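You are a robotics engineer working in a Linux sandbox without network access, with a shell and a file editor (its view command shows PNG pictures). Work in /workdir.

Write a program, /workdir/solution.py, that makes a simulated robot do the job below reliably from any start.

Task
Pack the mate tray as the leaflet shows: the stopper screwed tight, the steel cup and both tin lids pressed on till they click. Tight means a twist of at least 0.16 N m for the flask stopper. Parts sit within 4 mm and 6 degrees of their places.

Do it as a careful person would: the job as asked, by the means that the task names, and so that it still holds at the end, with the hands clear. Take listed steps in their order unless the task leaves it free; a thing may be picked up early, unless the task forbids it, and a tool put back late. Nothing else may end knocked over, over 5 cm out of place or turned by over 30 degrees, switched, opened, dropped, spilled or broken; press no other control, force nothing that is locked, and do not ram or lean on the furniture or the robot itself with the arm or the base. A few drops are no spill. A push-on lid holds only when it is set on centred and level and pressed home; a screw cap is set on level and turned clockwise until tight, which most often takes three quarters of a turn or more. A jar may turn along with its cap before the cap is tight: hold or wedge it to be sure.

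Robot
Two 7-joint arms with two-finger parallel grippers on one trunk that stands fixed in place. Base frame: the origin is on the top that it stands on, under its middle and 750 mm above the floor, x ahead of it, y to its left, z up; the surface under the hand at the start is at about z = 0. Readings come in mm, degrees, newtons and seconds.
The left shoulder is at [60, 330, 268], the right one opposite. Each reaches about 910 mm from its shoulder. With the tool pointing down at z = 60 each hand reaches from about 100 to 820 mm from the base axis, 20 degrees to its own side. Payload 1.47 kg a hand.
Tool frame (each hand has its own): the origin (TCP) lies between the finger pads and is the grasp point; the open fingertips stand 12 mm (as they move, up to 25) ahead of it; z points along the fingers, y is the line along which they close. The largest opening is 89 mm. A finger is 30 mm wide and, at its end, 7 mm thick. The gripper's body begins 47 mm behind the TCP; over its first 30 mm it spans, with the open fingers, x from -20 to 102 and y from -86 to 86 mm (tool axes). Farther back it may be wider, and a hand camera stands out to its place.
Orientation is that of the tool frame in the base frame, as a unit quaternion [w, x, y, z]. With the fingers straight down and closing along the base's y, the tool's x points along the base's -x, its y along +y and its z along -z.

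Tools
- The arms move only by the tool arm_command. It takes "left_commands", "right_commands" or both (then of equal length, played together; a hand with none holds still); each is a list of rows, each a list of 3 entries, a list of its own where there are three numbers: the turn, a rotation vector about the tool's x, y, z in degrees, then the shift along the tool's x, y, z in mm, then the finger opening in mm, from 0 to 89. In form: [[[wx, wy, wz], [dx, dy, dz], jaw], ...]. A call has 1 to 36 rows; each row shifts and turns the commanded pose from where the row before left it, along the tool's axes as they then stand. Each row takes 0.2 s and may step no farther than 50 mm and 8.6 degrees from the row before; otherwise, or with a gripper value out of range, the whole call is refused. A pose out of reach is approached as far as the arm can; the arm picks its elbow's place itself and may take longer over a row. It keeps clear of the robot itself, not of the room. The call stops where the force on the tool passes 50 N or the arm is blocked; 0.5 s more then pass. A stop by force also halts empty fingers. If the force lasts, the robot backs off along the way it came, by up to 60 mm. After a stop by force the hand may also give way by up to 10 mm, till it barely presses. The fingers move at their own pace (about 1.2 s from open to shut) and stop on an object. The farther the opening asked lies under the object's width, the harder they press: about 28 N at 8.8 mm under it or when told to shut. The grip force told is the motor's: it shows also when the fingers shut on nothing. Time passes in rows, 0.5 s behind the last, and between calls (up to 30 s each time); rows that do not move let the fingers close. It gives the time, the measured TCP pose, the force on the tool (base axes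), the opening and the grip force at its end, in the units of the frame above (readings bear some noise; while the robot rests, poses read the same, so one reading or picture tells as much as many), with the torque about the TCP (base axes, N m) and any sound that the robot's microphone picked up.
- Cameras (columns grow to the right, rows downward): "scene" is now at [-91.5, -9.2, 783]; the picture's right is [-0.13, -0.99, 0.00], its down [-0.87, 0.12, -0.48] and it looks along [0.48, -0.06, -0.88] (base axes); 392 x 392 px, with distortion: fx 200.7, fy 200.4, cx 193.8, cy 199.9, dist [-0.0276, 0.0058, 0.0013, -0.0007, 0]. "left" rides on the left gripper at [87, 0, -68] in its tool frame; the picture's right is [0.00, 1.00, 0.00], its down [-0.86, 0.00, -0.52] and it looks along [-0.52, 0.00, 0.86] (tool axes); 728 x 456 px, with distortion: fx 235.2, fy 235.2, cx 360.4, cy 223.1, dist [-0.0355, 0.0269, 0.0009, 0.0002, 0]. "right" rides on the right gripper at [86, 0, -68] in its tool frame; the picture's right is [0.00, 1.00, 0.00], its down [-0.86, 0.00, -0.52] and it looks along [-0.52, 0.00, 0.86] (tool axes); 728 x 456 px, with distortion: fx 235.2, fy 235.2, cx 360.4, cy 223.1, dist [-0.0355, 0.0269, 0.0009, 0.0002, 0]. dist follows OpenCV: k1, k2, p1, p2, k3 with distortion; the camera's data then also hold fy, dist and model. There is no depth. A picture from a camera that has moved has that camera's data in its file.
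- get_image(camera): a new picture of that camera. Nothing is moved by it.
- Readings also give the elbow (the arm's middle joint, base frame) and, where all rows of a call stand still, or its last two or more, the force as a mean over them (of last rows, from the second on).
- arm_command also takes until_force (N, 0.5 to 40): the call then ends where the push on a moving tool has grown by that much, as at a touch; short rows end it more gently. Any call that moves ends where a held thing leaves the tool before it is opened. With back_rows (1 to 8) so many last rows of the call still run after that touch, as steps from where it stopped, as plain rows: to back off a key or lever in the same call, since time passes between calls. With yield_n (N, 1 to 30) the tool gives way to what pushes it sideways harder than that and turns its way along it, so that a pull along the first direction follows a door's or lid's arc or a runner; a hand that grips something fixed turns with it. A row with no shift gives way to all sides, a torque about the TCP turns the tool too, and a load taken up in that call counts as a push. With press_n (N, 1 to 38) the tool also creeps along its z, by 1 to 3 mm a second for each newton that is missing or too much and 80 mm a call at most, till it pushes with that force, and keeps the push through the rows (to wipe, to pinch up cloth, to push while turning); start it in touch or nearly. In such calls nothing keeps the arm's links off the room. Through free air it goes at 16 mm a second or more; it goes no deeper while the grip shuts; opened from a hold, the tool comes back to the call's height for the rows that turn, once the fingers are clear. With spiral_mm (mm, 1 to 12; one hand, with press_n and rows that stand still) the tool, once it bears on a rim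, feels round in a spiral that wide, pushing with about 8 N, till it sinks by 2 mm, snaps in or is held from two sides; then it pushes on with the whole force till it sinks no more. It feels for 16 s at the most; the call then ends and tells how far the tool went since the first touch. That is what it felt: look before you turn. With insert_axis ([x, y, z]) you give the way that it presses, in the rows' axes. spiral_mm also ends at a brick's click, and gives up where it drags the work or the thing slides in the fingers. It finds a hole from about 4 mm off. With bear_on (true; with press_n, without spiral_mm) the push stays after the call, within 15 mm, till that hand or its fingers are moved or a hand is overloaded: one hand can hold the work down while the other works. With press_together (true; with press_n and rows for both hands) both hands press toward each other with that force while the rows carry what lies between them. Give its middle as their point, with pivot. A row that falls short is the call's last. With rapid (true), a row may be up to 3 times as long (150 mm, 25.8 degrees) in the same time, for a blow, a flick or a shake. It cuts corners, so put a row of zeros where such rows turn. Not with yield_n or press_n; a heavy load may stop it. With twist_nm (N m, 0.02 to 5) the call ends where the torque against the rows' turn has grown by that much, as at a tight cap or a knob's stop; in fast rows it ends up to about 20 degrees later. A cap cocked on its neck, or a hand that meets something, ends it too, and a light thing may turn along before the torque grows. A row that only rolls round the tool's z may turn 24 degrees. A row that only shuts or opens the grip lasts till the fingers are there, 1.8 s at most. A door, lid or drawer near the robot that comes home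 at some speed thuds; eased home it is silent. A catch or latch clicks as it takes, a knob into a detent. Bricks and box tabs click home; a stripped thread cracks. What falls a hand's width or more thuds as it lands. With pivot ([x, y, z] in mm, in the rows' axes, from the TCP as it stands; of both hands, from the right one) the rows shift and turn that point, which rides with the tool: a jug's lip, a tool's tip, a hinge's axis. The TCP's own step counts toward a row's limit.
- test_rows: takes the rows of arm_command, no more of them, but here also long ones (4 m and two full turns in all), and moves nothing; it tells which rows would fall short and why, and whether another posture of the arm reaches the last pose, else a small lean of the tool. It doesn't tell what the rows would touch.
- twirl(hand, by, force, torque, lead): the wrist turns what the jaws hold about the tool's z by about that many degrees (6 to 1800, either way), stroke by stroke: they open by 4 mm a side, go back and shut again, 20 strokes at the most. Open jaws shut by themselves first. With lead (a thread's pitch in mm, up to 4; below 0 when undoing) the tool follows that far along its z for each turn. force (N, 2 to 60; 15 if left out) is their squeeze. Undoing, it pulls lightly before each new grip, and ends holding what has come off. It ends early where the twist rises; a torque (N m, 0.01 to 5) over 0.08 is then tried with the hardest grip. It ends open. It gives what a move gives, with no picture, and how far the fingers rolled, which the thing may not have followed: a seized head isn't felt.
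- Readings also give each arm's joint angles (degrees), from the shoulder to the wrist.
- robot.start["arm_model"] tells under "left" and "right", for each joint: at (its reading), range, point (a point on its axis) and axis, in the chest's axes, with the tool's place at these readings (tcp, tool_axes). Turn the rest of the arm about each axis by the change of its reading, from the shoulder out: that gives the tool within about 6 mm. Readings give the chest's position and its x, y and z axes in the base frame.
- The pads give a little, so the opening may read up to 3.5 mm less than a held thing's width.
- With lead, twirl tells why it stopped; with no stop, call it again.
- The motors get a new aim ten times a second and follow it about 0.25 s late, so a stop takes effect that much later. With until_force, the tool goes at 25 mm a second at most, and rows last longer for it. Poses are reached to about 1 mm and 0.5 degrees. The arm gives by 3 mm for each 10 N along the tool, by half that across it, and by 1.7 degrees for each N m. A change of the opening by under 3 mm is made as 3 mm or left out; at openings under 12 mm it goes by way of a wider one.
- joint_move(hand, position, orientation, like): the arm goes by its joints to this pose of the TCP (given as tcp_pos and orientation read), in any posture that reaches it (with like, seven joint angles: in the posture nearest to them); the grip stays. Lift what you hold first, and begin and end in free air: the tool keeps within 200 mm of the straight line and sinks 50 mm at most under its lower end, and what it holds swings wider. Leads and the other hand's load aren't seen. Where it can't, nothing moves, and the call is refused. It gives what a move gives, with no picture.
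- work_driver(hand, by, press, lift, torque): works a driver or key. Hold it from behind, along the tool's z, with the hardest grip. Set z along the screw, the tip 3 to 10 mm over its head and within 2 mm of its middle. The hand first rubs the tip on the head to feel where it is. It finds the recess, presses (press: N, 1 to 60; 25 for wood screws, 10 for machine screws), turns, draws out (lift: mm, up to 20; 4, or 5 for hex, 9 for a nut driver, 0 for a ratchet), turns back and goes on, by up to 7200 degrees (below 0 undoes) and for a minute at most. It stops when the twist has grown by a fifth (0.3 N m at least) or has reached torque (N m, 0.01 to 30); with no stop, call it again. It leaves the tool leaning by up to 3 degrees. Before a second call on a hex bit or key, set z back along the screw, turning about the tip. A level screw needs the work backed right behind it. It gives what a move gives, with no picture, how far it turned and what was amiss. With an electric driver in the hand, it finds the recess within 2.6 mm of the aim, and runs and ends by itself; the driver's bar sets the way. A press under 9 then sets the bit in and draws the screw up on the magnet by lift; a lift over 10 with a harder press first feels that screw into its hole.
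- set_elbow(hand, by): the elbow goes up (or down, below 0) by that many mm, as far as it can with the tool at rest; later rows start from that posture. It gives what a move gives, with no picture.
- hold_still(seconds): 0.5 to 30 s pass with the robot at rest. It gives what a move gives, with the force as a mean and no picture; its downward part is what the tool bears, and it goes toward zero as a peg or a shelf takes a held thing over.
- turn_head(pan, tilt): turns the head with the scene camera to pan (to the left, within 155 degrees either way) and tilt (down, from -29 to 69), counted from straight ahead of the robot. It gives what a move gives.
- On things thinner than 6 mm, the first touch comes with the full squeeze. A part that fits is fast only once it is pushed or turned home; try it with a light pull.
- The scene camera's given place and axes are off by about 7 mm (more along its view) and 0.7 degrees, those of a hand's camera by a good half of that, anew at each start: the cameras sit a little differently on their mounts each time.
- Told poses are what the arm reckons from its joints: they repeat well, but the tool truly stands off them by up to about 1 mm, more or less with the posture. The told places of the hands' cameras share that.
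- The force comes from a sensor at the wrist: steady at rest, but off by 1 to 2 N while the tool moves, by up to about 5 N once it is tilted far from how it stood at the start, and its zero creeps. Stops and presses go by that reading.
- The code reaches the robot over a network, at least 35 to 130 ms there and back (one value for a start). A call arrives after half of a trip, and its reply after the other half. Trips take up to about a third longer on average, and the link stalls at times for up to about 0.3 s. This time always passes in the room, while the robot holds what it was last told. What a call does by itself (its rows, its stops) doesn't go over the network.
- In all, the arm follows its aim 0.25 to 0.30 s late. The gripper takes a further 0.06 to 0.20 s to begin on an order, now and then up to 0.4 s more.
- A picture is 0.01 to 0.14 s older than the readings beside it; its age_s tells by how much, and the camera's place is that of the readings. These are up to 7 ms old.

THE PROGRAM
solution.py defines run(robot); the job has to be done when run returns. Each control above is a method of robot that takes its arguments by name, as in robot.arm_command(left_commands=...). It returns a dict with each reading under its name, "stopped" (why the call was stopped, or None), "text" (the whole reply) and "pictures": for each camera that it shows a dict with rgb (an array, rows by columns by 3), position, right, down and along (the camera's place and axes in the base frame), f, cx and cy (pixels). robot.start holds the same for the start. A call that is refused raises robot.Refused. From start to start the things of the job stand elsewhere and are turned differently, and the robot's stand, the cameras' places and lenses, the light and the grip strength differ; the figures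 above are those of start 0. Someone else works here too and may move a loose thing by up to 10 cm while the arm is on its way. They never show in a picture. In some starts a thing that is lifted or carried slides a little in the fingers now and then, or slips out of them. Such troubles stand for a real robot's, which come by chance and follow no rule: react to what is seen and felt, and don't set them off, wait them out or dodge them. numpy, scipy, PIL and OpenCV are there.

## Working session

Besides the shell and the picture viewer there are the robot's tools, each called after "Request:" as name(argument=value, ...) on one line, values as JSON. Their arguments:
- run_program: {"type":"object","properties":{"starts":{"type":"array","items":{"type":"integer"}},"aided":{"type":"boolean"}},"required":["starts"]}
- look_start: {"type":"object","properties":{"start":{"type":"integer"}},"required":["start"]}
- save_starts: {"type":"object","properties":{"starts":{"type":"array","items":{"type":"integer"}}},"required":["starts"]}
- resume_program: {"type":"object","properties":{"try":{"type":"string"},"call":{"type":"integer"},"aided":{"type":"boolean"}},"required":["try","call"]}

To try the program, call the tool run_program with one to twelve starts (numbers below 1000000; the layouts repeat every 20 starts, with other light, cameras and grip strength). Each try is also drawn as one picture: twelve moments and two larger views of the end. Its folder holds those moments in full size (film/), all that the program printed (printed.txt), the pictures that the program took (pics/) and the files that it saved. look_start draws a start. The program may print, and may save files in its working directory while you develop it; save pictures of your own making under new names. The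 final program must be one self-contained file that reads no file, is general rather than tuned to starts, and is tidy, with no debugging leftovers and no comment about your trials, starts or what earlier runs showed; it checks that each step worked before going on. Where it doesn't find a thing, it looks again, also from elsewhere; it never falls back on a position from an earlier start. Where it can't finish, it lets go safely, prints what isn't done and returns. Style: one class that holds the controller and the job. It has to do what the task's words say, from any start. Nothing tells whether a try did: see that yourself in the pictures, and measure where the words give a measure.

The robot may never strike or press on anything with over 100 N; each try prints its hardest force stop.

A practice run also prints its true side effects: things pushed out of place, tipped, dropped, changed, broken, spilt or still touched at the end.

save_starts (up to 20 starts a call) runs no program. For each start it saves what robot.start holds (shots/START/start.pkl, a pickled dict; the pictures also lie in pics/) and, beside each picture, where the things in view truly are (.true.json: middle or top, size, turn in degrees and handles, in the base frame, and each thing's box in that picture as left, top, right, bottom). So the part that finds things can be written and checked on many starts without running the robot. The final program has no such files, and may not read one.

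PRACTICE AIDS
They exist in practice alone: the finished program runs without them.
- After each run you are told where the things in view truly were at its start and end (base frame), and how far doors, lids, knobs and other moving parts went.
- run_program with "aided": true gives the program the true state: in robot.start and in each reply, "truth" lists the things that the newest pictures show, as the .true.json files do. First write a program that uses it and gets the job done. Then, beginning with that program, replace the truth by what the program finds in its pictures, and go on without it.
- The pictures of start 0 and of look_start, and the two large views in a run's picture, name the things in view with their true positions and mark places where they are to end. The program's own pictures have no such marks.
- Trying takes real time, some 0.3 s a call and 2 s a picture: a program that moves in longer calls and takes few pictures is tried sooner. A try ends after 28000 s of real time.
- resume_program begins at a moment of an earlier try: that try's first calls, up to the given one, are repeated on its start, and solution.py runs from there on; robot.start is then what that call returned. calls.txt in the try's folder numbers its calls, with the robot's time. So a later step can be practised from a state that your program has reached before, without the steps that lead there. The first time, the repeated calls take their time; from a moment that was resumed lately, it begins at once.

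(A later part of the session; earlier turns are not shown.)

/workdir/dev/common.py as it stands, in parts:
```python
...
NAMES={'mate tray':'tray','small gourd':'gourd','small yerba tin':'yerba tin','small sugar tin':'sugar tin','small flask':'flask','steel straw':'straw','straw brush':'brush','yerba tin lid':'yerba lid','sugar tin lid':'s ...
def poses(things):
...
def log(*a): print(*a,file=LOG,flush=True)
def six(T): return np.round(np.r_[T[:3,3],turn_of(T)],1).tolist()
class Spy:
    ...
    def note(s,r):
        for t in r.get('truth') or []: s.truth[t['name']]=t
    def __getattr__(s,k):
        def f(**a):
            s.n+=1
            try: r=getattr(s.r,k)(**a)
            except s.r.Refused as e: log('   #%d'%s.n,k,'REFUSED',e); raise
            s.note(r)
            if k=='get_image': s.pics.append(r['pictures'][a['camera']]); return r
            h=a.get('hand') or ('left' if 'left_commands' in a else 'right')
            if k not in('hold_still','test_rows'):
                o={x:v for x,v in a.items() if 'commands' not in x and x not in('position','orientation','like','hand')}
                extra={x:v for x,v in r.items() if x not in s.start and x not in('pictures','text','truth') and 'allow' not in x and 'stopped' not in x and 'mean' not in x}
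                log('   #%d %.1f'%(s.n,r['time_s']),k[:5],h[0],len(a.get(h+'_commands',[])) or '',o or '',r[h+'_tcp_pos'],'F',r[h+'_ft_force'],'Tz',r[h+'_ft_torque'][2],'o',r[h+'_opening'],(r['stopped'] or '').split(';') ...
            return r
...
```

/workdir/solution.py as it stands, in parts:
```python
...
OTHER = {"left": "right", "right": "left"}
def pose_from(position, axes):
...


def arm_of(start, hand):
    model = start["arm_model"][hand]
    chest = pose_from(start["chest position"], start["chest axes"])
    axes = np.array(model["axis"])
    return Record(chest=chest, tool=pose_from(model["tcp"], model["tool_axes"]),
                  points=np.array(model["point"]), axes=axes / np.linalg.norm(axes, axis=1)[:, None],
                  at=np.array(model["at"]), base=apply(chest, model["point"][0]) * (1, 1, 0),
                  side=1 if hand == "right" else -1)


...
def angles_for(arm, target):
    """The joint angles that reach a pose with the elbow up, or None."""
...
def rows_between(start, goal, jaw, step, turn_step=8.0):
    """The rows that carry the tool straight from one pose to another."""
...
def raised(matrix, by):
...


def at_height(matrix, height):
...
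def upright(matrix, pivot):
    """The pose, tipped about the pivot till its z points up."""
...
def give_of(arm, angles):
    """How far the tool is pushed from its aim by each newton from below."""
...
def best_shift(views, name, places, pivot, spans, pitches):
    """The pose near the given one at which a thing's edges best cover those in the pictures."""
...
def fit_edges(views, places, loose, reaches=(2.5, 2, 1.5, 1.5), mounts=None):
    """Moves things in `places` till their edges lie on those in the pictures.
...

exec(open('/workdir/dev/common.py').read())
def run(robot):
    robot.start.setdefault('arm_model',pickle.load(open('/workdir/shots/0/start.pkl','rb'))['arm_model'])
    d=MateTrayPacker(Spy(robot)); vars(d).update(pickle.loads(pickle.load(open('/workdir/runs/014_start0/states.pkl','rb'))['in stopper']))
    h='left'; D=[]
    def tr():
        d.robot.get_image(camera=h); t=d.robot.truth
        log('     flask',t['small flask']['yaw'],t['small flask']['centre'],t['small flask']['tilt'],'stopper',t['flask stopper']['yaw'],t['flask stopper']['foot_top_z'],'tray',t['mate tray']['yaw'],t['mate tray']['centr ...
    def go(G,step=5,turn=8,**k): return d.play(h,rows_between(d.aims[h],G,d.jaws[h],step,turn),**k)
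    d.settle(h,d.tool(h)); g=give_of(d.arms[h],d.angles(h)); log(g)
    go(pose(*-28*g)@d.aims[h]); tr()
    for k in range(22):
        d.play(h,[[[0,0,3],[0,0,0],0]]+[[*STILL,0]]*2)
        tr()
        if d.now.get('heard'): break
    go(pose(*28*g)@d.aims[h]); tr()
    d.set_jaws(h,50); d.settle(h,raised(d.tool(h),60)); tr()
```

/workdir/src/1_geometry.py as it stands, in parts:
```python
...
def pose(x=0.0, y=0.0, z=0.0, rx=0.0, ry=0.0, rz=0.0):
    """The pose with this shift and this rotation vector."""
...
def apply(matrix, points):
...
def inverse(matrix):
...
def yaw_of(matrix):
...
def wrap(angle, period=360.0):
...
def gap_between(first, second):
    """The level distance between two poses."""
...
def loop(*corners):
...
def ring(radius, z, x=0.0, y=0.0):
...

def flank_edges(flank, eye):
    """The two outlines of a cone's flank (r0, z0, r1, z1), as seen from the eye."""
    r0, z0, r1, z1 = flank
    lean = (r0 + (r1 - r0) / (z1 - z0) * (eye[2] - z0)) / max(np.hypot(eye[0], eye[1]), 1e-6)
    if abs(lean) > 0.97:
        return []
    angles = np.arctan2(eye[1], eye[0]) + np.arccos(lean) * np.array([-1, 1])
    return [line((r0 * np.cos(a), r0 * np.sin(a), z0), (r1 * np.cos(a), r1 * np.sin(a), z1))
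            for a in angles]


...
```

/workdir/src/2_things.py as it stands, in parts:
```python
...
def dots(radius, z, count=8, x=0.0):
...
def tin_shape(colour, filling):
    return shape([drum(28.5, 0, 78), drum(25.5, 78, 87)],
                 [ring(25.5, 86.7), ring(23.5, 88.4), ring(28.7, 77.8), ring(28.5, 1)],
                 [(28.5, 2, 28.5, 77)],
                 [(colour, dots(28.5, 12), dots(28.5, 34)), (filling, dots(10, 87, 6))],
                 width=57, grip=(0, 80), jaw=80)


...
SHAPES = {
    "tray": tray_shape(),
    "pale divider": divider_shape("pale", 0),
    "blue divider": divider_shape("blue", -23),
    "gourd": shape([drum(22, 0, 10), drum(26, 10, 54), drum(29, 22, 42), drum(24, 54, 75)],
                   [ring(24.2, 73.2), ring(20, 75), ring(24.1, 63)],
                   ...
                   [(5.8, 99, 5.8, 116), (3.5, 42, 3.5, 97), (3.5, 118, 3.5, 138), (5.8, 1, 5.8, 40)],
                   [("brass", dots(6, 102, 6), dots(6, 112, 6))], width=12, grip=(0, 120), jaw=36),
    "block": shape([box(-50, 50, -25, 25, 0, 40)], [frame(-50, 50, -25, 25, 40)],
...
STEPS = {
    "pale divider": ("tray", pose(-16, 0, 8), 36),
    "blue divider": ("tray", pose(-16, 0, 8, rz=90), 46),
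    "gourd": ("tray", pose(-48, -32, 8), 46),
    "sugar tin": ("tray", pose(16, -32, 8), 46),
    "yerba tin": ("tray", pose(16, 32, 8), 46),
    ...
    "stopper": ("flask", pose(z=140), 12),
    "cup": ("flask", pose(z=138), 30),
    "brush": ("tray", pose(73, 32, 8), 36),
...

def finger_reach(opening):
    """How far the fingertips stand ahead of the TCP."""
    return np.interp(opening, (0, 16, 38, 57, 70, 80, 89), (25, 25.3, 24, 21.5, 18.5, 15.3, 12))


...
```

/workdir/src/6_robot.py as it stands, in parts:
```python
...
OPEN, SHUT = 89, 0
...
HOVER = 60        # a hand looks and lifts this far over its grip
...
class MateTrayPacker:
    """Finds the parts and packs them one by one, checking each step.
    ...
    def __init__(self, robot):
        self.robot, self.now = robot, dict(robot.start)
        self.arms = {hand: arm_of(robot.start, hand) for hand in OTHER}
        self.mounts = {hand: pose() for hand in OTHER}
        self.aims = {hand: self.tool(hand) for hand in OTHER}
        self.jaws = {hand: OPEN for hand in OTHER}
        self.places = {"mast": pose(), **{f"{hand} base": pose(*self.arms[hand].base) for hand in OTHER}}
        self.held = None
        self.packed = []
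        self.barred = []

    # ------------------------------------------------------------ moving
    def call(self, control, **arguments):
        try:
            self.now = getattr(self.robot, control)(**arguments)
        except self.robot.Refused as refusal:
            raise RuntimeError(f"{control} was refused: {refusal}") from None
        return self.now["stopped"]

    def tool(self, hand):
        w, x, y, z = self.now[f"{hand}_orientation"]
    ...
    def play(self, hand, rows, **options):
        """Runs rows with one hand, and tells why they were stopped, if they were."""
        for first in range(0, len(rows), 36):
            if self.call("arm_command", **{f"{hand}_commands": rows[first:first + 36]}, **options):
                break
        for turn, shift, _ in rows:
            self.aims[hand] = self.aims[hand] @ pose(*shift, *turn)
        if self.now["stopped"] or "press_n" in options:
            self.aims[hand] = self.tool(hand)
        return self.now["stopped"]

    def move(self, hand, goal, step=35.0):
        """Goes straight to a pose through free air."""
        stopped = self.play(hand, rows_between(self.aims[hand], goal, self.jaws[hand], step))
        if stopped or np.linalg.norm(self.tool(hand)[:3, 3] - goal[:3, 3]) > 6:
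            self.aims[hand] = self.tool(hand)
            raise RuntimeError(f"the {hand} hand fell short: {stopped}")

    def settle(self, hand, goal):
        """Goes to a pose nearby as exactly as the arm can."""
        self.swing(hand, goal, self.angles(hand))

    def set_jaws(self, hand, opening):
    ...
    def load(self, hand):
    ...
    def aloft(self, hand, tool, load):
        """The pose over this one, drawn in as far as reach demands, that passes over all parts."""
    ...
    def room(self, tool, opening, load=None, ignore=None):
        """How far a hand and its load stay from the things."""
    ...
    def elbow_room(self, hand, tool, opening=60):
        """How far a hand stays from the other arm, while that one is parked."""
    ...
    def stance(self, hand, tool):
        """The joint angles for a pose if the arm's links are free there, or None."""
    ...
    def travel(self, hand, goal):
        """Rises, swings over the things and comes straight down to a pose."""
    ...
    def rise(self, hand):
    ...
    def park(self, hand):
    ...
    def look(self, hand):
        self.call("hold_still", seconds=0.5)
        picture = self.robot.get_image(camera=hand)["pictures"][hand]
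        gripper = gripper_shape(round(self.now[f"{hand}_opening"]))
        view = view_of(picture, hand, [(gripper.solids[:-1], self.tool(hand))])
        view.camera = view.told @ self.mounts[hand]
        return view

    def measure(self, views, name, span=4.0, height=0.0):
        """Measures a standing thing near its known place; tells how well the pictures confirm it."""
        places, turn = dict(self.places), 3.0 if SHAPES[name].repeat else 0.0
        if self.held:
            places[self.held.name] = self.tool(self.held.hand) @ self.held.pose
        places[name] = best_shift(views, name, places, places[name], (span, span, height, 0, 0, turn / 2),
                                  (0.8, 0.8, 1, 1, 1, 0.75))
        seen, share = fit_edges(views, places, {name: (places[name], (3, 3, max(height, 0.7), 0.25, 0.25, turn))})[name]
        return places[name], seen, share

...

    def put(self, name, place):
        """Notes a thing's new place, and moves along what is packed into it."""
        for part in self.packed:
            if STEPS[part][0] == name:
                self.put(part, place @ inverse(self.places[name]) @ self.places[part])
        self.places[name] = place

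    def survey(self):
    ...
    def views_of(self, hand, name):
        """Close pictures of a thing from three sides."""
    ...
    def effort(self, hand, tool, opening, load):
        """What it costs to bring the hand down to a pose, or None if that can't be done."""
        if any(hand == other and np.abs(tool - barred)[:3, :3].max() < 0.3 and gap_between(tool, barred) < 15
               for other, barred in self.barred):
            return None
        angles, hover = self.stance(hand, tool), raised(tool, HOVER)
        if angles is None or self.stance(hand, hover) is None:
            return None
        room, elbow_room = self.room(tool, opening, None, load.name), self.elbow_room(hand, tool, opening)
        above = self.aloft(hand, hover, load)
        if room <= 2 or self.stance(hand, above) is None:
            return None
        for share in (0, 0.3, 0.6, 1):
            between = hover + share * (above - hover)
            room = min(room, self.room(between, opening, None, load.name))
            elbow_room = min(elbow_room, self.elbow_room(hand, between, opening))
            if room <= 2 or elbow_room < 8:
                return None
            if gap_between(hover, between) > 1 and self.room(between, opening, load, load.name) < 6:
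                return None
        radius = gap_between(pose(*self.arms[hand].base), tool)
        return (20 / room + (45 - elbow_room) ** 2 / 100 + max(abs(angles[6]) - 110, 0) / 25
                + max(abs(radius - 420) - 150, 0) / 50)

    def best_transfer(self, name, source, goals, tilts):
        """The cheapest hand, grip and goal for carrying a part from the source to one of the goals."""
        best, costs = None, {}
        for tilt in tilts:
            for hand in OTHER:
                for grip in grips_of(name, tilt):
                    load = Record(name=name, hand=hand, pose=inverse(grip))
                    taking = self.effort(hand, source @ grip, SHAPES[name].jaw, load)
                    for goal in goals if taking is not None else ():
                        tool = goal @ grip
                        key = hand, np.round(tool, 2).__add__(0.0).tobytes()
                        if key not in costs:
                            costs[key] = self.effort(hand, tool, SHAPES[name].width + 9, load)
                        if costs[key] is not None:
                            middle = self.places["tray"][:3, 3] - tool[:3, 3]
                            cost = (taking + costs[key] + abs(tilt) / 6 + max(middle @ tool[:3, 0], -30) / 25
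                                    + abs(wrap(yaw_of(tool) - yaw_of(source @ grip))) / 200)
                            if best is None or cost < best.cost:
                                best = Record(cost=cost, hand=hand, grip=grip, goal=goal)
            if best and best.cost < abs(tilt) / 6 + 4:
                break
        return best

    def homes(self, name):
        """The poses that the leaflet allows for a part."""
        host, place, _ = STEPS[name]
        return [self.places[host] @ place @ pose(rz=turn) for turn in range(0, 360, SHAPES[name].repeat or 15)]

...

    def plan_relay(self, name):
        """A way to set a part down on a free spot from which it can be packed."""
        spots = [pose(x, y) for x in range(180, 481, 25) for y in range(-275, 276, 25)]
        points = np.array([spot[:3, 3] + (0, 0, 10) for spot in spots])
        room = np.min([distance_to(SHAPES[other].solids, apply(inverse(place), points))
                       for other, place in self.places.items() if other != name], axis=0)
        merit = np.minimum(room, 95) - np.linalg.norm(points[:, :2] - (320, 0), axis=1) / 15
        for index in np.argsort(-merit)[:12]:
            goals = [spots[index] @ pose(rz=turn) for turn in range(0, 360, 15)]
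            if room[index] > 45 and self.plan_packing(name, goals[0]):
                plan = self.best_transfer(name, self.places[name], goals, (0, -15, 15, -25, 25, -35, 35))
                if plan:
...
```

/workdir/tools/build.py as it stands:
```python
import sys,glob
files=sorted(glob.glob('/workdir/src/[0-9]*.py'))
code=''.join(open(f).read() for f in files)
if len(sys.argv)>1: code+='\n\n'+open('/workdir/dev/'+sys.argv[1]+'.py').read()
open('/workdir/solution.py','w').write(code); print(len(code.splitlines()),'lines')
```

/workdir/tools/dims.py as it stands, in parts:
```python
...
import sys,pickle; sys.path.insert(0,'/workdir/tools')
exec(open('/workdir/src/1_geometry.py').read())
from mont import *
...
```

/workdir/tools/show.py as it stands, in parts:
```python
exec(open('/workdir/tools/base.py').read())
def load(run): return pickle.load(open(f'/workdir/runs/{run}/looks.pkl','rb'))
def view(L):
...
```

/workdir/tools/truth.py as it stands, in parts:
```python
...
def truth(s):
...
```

View /workdir/v/a.png

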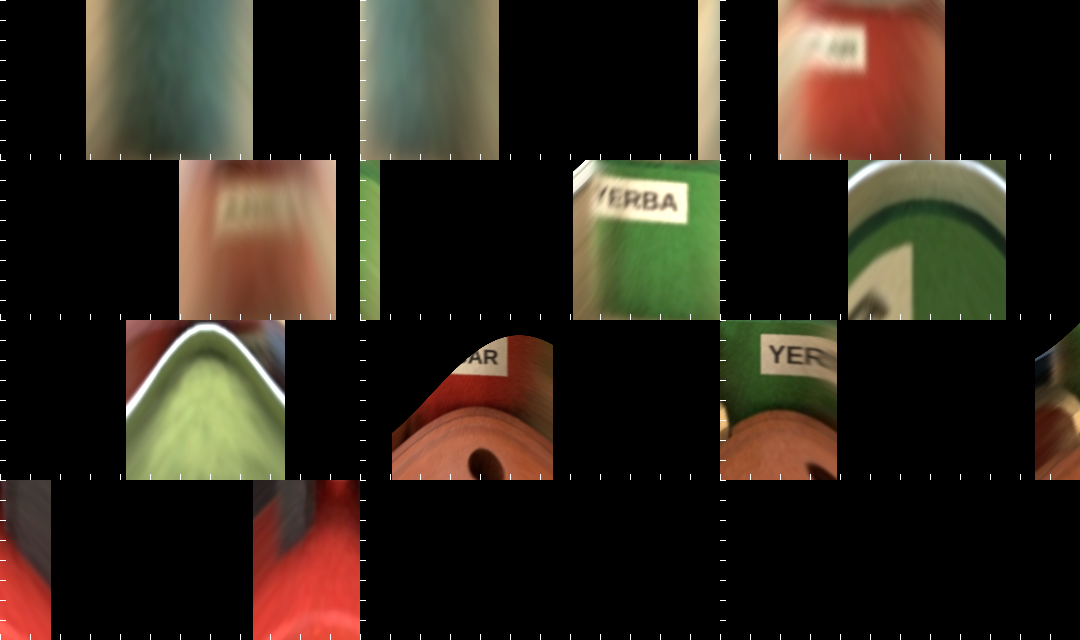

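```bash
cd /workdir; python3 - <<'E'
import re
p='src/1_geometry.py'; s=open(p).read()
s=s.replace('''def flank_edges(flank, eye):''','''def patch(radius, z0, z1, first, last):
    """The outline of a label on a drum, between two angles."""
    rim = [(radius * np.cos(angle), radius * np.sin(angle)) for angle in np.radians(np.linspace(first, last, 14))]
    return loop(*[(x, y, z0) for x, y in rim], *[(x, y, z1) for x, y in reversed(rim)])


def flank_edges(flank, eye):''')
open(p,'w').write(s)
p='src/2_things.py'; s=open(p).read()
s=s.replace('''                 [ring(25.5, 86.7), ring(23.5, 88.4), ring(28.7, 77.8), ring(28.5, 1)],
''','''                 [ring(25.5, 86.7), ring(23.5, 88.4), ring(28.7, 77.8), ring(28.5, 1),
                  patch(28.6, 48.5, 69, 37, 143), patch(28.6, 48.5, 69, -143, -37)],
''').replace('''(filling, dots(10, 87, 6))],
                 width=57''','''(filling, dots(10, 87, 6))],
                 repeat=180, width=57''')
s=s.replace('''dots(6, 112, 6))], width=12''','''dots(6, 112, 6))], repeat=360, width=12''')
s=s.replace('''    "cup": ("flask", pose(z=138), 30),''','''    "cup": ("flask", pose(z=137), 32),''')
s=s.replace('''

def finger_reach(opening):''','''
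# The parts that can't stand alone, and their places in their holders.
HOLDERS = {
    "pale divider": ("stand", pose(0, -20, 6), 11),
    "blue divider": ("stand", pose(0, 20, 6), 11),
    "brush": ("block", pose(27, 0, 6), 34),
    "straw": ("block", pose(-27, 0, 6), 34),
}


def finger_reach(opening):''')
open(p,'w').write(s)

p='src/6_robot.py'; s=open(p).read()
s=s.replace('''        self.barred = []
''','''        self.failures = []
        self.clicked = False
''')
s=s.replace('''        return self.now["stopped"]

    def tool(''','''        self.clicked |= "snap" in str(self.now.get("heard"))
        return self.now["stopped"]

    def tool(''')
s=s.replace('''        if self.now["stopped"] or "press_n" in options:
''','''        if self.now["stopped"] or "spiral_mm" in options:
''')
s=s.replace('''    def move(self, hand, goal, step=35.0):
        """Goes straight to a pose through free air."""
        stopped = self.play(hand, rows_between(self.aims[hand], goal, self.jaws[hand], step))
''','''    def head_for(self, hand, goal, step, turn_step=8.0, **options):
        return self.play(hand, rows_between(self.aims[hand], goal, self.jaws[hand], step, turn_step), **options)

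    def move(self, hand, goal, step=35.0, turn_step=8.0, **options):
        """Goes straight to a pose through free air."""
        stopped = self.head_for(hand, goal, step, turn_step, **options)
''')
s=s.replace('''    def settle(self, hand, goal):''','''    def creep(self, hand, goal):
        """Goes among the things, slowly enough to stop at a touch."""
        self.move(hand, goal, 5.0, 3.0, until_force=5)

    def settle(self, hand, goal):''')
a=s.index("    def measure(self"); b=s.index("    def put(self")
s=s[:a]+'''    def scene(self):
        """Where all things are, the held part included."""
        if self.held:
            return {**self.places, self.held.name: self.tool(self.held.hand) @ self.held.pose}
        return dict(self.places)

    def measure(self, views, name, span=4.0):
        """Measures a standing thing near its known place; tells how well the pictures confirm it."""
        places, start, turn = self.scene(), self.places[name], 3.0 if SHAPES[name].repeat else 0.0
        places[name] = best_shift(views, name, places, start, (span, span, 0, 0, 0, turn), (0.8, 0.8, 1, 1, 1, 1.5))
        leeway = (3, 3, 0.7, 0.25, 0.25, turn) if name == "tray" else (3, 3, 0, 0, 0, turn)
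        seen, share = fit_edges(views, places, {name: (start, leeway)})[name]
        top = apply(places[name], (0, 0, SHAPES[name].high[2]))
        return at_height(upright(places[name], top), start[2, 3]), seen, share

    def confirm(self, view, name):
        place, seen, share = self.measure([view], name)
        if share < 0.4:
            raise RuntimeError(f"the {name} isn't where it was expected")
        self.put(name, place)

    def fit_held(self, view, slack):
        name, tool, places = self.held.name, self.tool(self.held.hand), self.scene()
        pivot = tool @ pose(z=12)
        places[name] = best_shift([view], name, places, pivot, (2 + 6 * slack, 0, 10 * slack, 0, 2 + 14 * slack, 0),
                                  (1, 1, 1, 1, 1 + slack, 1))
        seen, share = fit_edges([view], places, {name: (pivot, (1, 0.7, slack, 0.5, 1, 0.3))})[name]
        return inverse(tool) @ places[name], seen, share

    def measure_held(self, view):
        """Measures how the held part sits between the fingers; it may have slid."""
        kept, slid = self.fit_held(view, 0), self.fit_held(view, 1)
        seat, seen, share = slid if slid[2] > kept[2] + 0.15 else kept
        if share < 0.3:
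            raise RuntimeError(f"the {self.held.name} doesn't sit in the fingers as it should")
        self.held.pose = seat

'''+s[b:]
s=s.replace('''        for part in self.packed:
            if STEPS[part][0] == name:
                self.put(part, place @ inverse(self.places[name]) @ self.places[part])
        self.places[name] = place
''','''        for part in self.packed:
            if STEPS[part][0] == name:
                self.put(part, place @ inverse(self.places[name]) @ self.places[part])
        self.places[name] = place
''')
s=s.replace('''        if any(hand == other and np.abs(tool - barred)[:3, :3].max() < 0.3 and gap_between(tool, barred) < 15
               for other, barred in self.barred):
            return None
''','')
s=s.replace('''        return (20 / room + (45''','''        failures = sum(hand == other and np.abs(tool - failed)[:3, :3].max() < 0.4 and gap_between(tool, failed) < 40
                       for other, failed in self.failures)
        return (5 * failures + 20 / room + (45''')
a=s.index("    def homes(self"); b=s.index("    def plan_relay")
s=s[:a]+'''    def homes(self, name, turn):
        """A part's place in the tray, turned in such steps."""
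        host, place, _ = STEPS[name]
        return [self.places[host] @ place @ pose(rz=angle) for angle in range(0, 360, turn)]

    def plan_packing(self, name, source):
        """A way to pack a part; if that is easy enough, turned just as the leaflet draws it."""
        tilts = (0, -15, 15, -25, 25) if STEPS[name][0] == "tray" else (0,)
        plan = self.best_transfer(name, source, self.homes(name, SHAPES[name].repeat or 15), tilts)
        if SHAPES[name].repeat and "divider" not in name and (plan is None or plan.cost > 12):
            plan = self.best_transfer(name, source, self.homes(name, 15), tilts)
        return plan

'''+s[b:]
s=s.replace("key = hand, np.round(tool, 2).__add__(0.0).tobytes()","key = hand, (np.round(tool, 2) + 0.0).tobytes()")
open(p,'w').write(s)
E
cat > src/7_job.py <<'E'

    # ------------------------------------------------------------ handling

    def feel_down(self, hand, stages, force):
        """Goes down by stages of (depth, mm a row) till the push has grown by that force."""
        down, rows = self.tool(hand)[:3, :3].T @ (0, 0, -1), []
        for depth, step in stages:
            count = int(np.ceil(depth / step))
            rows += [[[0, 0, 0], (down * depth / max(count, 1)).tolist(), self.jaws[hand]]] * count
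        return self.play(hand, rows, until_force=force)

    def lean(self, hand, force):
        """Bears down harder by that force, without being pushed aside; tells the force reached."""
        give = give_of(self.arms[hand], self.angles(hand))
        self.head_for(hand, pose(*-force * give) @ self.aims[hand], 4.0)
        return self.now[f"{hand}_ft_force"][2]

    def holds(self, hand, name):
        self.set_jaws(hand, SHUT)
        return abs(self.now[f"{hand}_opening"] - SHAPES[name].width) < 3

    def take(self, name, hand, grip):
        """Closes in on a part, looking at it on the way, then grips it and lifts it."""
        self.jaws[hand] = SHAPES[name].jaw
        self.attempt = hand, self.places[name] @ grip
        above = raised(self.places[name] @ grip, HOVER + 10)
        self.travel(hand, self.aloft(hand, above, None))
        self.confirm(self.look(hand), name)
        self.creep(hand, raised(self.places[name] @ grip, HOVER))
        self.confirm(self.look(hand), name)
        self.settle(hand, raised(self.places[name] @ grip, HOVER))
        self.creep(hand, self.places[name] @ grip)
        self.confirm(self.look(hand), name)
        if not self.holds(hand, name):
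            self.set_jaws(hand, SHAPES[name].jaw)
            raise RuntimeError(f"the fingers didn't get the {name}")
        seat = inverse(self.tool(hand)) @ self.places.pop(name)
        seat[1, 3] = inverse(grip)[1, 3]
        self.held = Record(name=name, hand=hand, pose=seat)
        self.move(hand, raised(self.aims[hand], HOVER), 12)

    def let_go(self, place, opening):
        name, hand = self.held.name, self.held.hand
        self.places[name], self.held = place, None
        self.set_jaws(hand, opening)
        self.move(hand, raised(self.aims[hand], HOVER), 15)

    def set_down(self, spot):
        """Stands the held part on the table."""
        name, hand = self.held.name, self.held.hand
        self.attempt = hand, spot @ inverse(self.held.pose)
        self.travel(hand, self.aloft(hand, raised(spot @ inverse(self.held.pose), 20), self.held))
        self.measure_held(self.look(hand))
        self.creep(hand, raised(spot @ inverse(self.held.pose), 14))
        self.feel_down(hand, [(24, 1.5)], 4)
        self.let_go(spot, SHAPES[name].jaw)

    def insert(self, host, seat, depth):
        """Lines the held part up over its seat in the host and feels it in; tells how far it stays short."""
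        name, hand = self.held.name, self.held.hand

        def over(height):
            return raised(self.places[host] @ seat @ inverse(self.held.pose), height)

        self.attempt, self.clicked = (hand, over(0)), False
        self.travel(hand, self.aloft(hand, over(depth + 20), self.held))
        for go, height in ((self.creep, depth + 12), (self.settle, depth + 5)):
            view = self.look(hand)
            self.measure_held(view)
            self.confirm(view, host)
            if self.stance(hand, over(0)) is None or self.room(over(0), SHAPES[name].width + 9) < 0:
                raise RuntimeError(f"the {name} can't be put in as it is held")
            go(hand, over(height))
        self.feel_down(hand, [(13, 1.5), (depth - 12, 5), (12, 1.5)], 4)
        if host == "tray":
            self.lean(hand, 9)
            self.lean(hand, -9)
        return self.tool(hand)[2, 3] - over(0)[2, 3]

    def touch_top(self, hand, name):
        """Sets the shut fingertips on a packed part; tells how far it stands over its place."""
        top = self.places[name][:3, 3] + (0, 0, SHAPES[name].high[2] + finger_reach(SHUT))
        self.jaws[hand] = SHUT
        self.set_jaws(hand, SHUT)
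        self.settle(hand, pose_from(top + (0, 0, 14), self.tool(hand)[:3, :3].T))
        self.feel_down(hand, [(22, 1.5)], 3)
        return self.tool(hand)[2, 3] - top[2]

    def press_on(self, hand, name):
        """Presses on a lid or the cup, harder and harder, till it clicks."""
        self.touch_top(hand, name)
        rest, force = self.aims[hand], 0.0
        for _ in range(8):
            force = self.lean(hand, min(10, 47 - force))
            if self.clicked or force > 45.5:
                break
        self.head_for(hand, rest, 5.0)
        self.move(hand, raised(rest, 30), 15)
        if not self.clicked:
            raise RuntimeError(f"the {name} didn't click")

    def free_turn(self, hand, hold):
        """The first and last angle of the longest stroke that the hand has room for about a pose."""
        limits = []
        for direction in (-10, 10):
            limit, wrist = 0, angles_for(self.arms[hand], hold)[6]
            while abs(limit) < 170:
                tool = hold @ pose(rz=limit + direction)
                angles = self.stance(hand, tool)
                if (angles is None or abs(angles[6] - wrist) > 30 or self.elbow_room(hand, tool) < 20
                        or self.room(tool, 50, None, "stopper") < 3):
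                    break
                limit, wrist = limit + direction, angles[6]
            limits.append(limit)
        return max(limits[0], limits[1] - 170), limits[1]

    def twist(self, hand, angle, force, turn_step, torque):
        """Turns the stopper while pressing the flask down, so that the flask can't turn along.

        Tells whether the torque was reached.
        """
        self.lean(hand, force)
        torque -= min(self.now[f"{hand}_ft_torque"][2], 0.05)
        goal = self.aims[hand] @ pose(z=angle * 3 / 360, rz=angle)
        stopped = self.head_for(hand, goal, 5.0, turn_step, twist_nm=torque)
        if not stopped:
            self.lean(hand, -force)
        return "torque" in str(stopped)

    def regrip(self, hand, tool):
        self.set_jaws(hand, SHAPES["stopper"].width + 10)
        self.move(hand, tool, turn_step=24)
        self.settle(hand, tool)
        if not self.holds(hand, "stopper"):
            raise RuntimeError("the fingers lost the stopper")

    def screw(self, hand):
        """Runs the stopper down its thread by strokes, then tightens it."""
        hold = at_height(self.tool(hand), self.places["flask"][2, 3] + 183)
        first, last = self.free_turn(hand, hold)
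        seated = last > 20 and self.twist(hand, last, 22, 10, 0.15)
        for _ in range(1300 // max(last - first, 40)):
            self.regrip(hand, hold @ pose(rz=first))
            if seated:
                break
            seated = self.twist(hand, last - first, 22, 10, 0.15)
        for force in (28, 38):
            if self.twist(hand, min(last - first, 60), force, 2.5, 0.33):
                return
            self.regrip(hand, hold @ pose(rz=first))
        raise RuntimeError("the stopper didn't get tight")

    # ------------------------------------------------------------ the job

    def fetch(self, name):
        """Takes a part with a grip that can pack it; tells its seat in its host."""
        plan = self.plan_packing(name, self.places[name])
        if plan is None and name not in HOLDERS:
            plan = self.plan_relay(name)
            self.take(name, plan.hand, plan.grip)
            self.set_down(plan.goal)
            plan = self.plan_packing(name, self.places[name])
        if plan is None:
            raise RuntimeError(f"neither hand can pack the {name} from where it is")
        self.take(name, plan.hand, plan.grip)
        self.held.seat = inverse(self.places[STEPS[name][0]]) @ plan.goal

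    def stow(self, name):
        """Puts the held part into its place, fastens it and checks it."""
        (host, _, depth), hand, seat = STEPS[name], self.held.hand, self.held.seat
        short = self.insert(host, seat, depth)
        if short > (10.5 if name == "stopper" else 6):
            raise RuntimeError(f"the {name} stuck {short:.0f} mm over its place")
        if name == "stopper":
            self.screw(hand)
        self.let_go(self.places[host] @ seat, SHAPES[name].width + 9)
        self.confirm(self.look(hand), name)
        if name == "stopper":
            if self.touch_top(hand, name) > 3:
                raise RuntimeError("the stopper isn't down on its seat")
        elif host != "tray":
            self.press_on(hand, name)

    def recover(self, name):
        """Gets clear after a mishap, and looks where things are now."""
        hand = self.attempt[0]
        self.failures.append(self.attempt)
        self.settle(hand, self.tool(hand))
        if self.held and not self.holds(hand, name):
            self.places[name], self.held = self.scene()[name], None
        self.rise(hand)
        self.look_again(hand, name)

    def pack(self, name):
        for attempt in range(ATTEMPTS):
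            try:
                if attempt:
                    self.recover(name)
                if not self.held:
                    self.fetch(name)
                self.stow(name)
                self.packed.append(name)
                return True
            except RuntimeError as trouble:
                self.report(trouble)
        return False

    def report(self, trouble):
        print(f"Trouble: {trouble}.")

    def run(self):
        self.survey()
        for name in STEPS:
            if not self.pack(name):
                break
        for hand in OTHER:
            self.park(hand)


def run(robot):
    MateTrayPacker(robot).run()
E
sed -i 's/^STILL = /ATTEMPTS = 4      # tries for each part\nSTILL = /' src/6_robot.py
python3 - <<'E'
p='/workdir/src/6_robot.py'; s=open(p).read()
s=s.replace("        self.failures = []\n","        self.attempt = None\n        self.failures = []\n")
open(p,'w').write(s)
p='/workdir/dev/common.py'; s=open(p).read()
s=s.replace('''        for t in r.get('truth') or []: s.truth[t['name']]=t
''','''        for t in r.get('truth') or []:
            o=s.truth.get(t['name']); n=NAMES.get(t['name'],t['name'])
            if o and n!=s.handled() and (np.abs(np.subtract(o['centre'],t['centre'])).max()>4 or abs(o['tilt']-t['tilt'])>4): log('  SHIFT',n,o['centre'],o['yaw'],'->',t['centre'],t['yaw'],'tilt',t['tilt'])
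            s.truth[t['name']]=t
    def handled(s): return None
''').replace("and 'mean' not in x}","and 'mean' not in x and 'stops so' not in x}")
open(p,'w').write(s)
E
cat > dev/aided.py <<'E'
exec(open('/workdir/dev/common.py').read())
class Dev(MateTrayPacker):
    def find_all(s,views):
        P=poses(s.robot.truth.values()); s.places.update(P)
        if 'stand' not in P: s.places['stand']=at_height(P['blue divider']@pose(0,-20),0)
        if 'leaflet' in P: s.places['wall']=pose(P['leaflet'][0,3]+97,0,0,0,0,-90)
        log('missing',[n for n in STEPS if n not in P])
    def look_again(s,hand,name):
        s.look(hand); P=poses(s.robot.truth.values())
        if not s.held and s.robot.truth[[k for k,v in {**{name:name},**NAMES}.items() if v==name][-1]]['tilt']>20:
            s.views_of(hand,name); raise Exception('toppled '+name)
        for n in P:
            if n in s.places and (gap_between(P[n],s.places[n])>3 or n==name): s.places[n]=P[n]
    def look(s,hand):
        v=super().look(hand); p=dict(s.robot.pics.pop()); p['png']=cv2.imencode('.png',p.pop('rgb'))[1]
        s.looks.append(dict(pic=p,hand=hand,tool=s.tool(hand),opening=s.now[hand+'_opening'],places=dict(s.places),held=s.held and dict(vars(s.held)),mounts=dict(s.mounts),truth=dict(s.robot.truth),step=s.step,packed=list(s.packed),now={k:v for k,v in s.now.items() if k not in('pictures','text','truth')}))
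        return v
    def measure(s,views,name,*a):
        r=super().measure(views,name,*a); T=poses(s.robot.truth.values()).get(name)
        log('  measure',name,'look',len(s.looks)-1,'moved',six(inverse(s.places[name])@r[0]),'seen %d share %.2f'%r[1:],'vs truth',T is not None and (np.round(r[0][:3,3]-T[:3,3],1).tolist(),round(wrap(yaw_of(r[0])-yaw_of(T),SHAPES[name].repeat or 1e-9)))); return r
    def fit_held(s,view,slack):
        r=super().fit_held(view,slack); P=pose(z=12); T=poses(s.robot.truth.values()).get(s.held.name)
        log('  held%d'%slack,s.held.name,'look',len(s.looks)-1,'moved',six(inverse(P)@r[0]@inverse(s.held.pose)@P),'seen %d share %.2f'%r[1:],'vs truth',T is not None and np.round((s.tool(s.held.hand)@r[0])[:3,3]-T[:3,3],1)); return r
    def insert(s,*a):
        r=super().insert(*a); log('  short by %.1f'%r,s.held.name); return r
    def touch_top(s,h,n):
        r=super().touch_top(h,n); log('  top of',n,'%.1f'%r); return r
    def report(s,t): log('TROUBLE',s.step,t); print(s.step,':',t)
    def keep(s,tag):
        log('KEEP',tag,'call',s.robot.n); s.states[tag]=pickle.dumps({k:v for k,v in vars(s).items() if k in('places','mounts','jaws','held','packed','arms','aims')}); pickle.dump(s.states,open('states.pkl','wb'))
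    def pack(s,name):
        s.step=name; log('==',name,s.now['time_s']); s.keep(name); return super().pack(name)
    def survey(s):
        r=super().survey(); log({h:six(T) for h,T in s.mounts.items()}); T=poses(s.robot.truth.values())
        log({n:(np.round(s.places[n][:2,3]-T[n][:2,3],1).tolist(),round(float(r[n][1]),2)) for n in r if n in T})
RESUME=None
STOP=None
def run(robot):
    robot.start.setdefault('arm_model',pickle.load(open('/workdir/shots/0/start.pkl','rb'))['arm_model'])
    d=Dev(Spy(robot)); d.looks=[]; d.states={}; d.step='survey'; d.robot.handled=lambda: d.held and d.held.name
    try:
        if RESUME:
            vars(d).update(pickle.loads(pickle.load(open('/workdir/runs/%s/states.pkl'%RESUME[0],'rb'))[RESUME[1]]))
            for name in STEPS:
                if name not in d.packed and not d.pack(name): break
                if name==STOP: break
        else: d.run()
    except Exception as e:
        import traceback; log(traceback.format_exc()); print('ERR',d.step,repr(e))
    log('END packed',len(d.packed))
    pickle.dump(d.looks,open('looks.pkl','wb'))
E
python3 tools/build.py aided; python3 -m pyflakes solution.py 2>&1 | grep -v "undefined name '\(log\|six\|poses\|pickle\|Spy\|NAMES\)'" | head; df -h /workdir | tail -1
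```

```text
1227 lines
python3.13: No module named pyflakes
/dev/vda        252G  1.9G   80G   3% /
```

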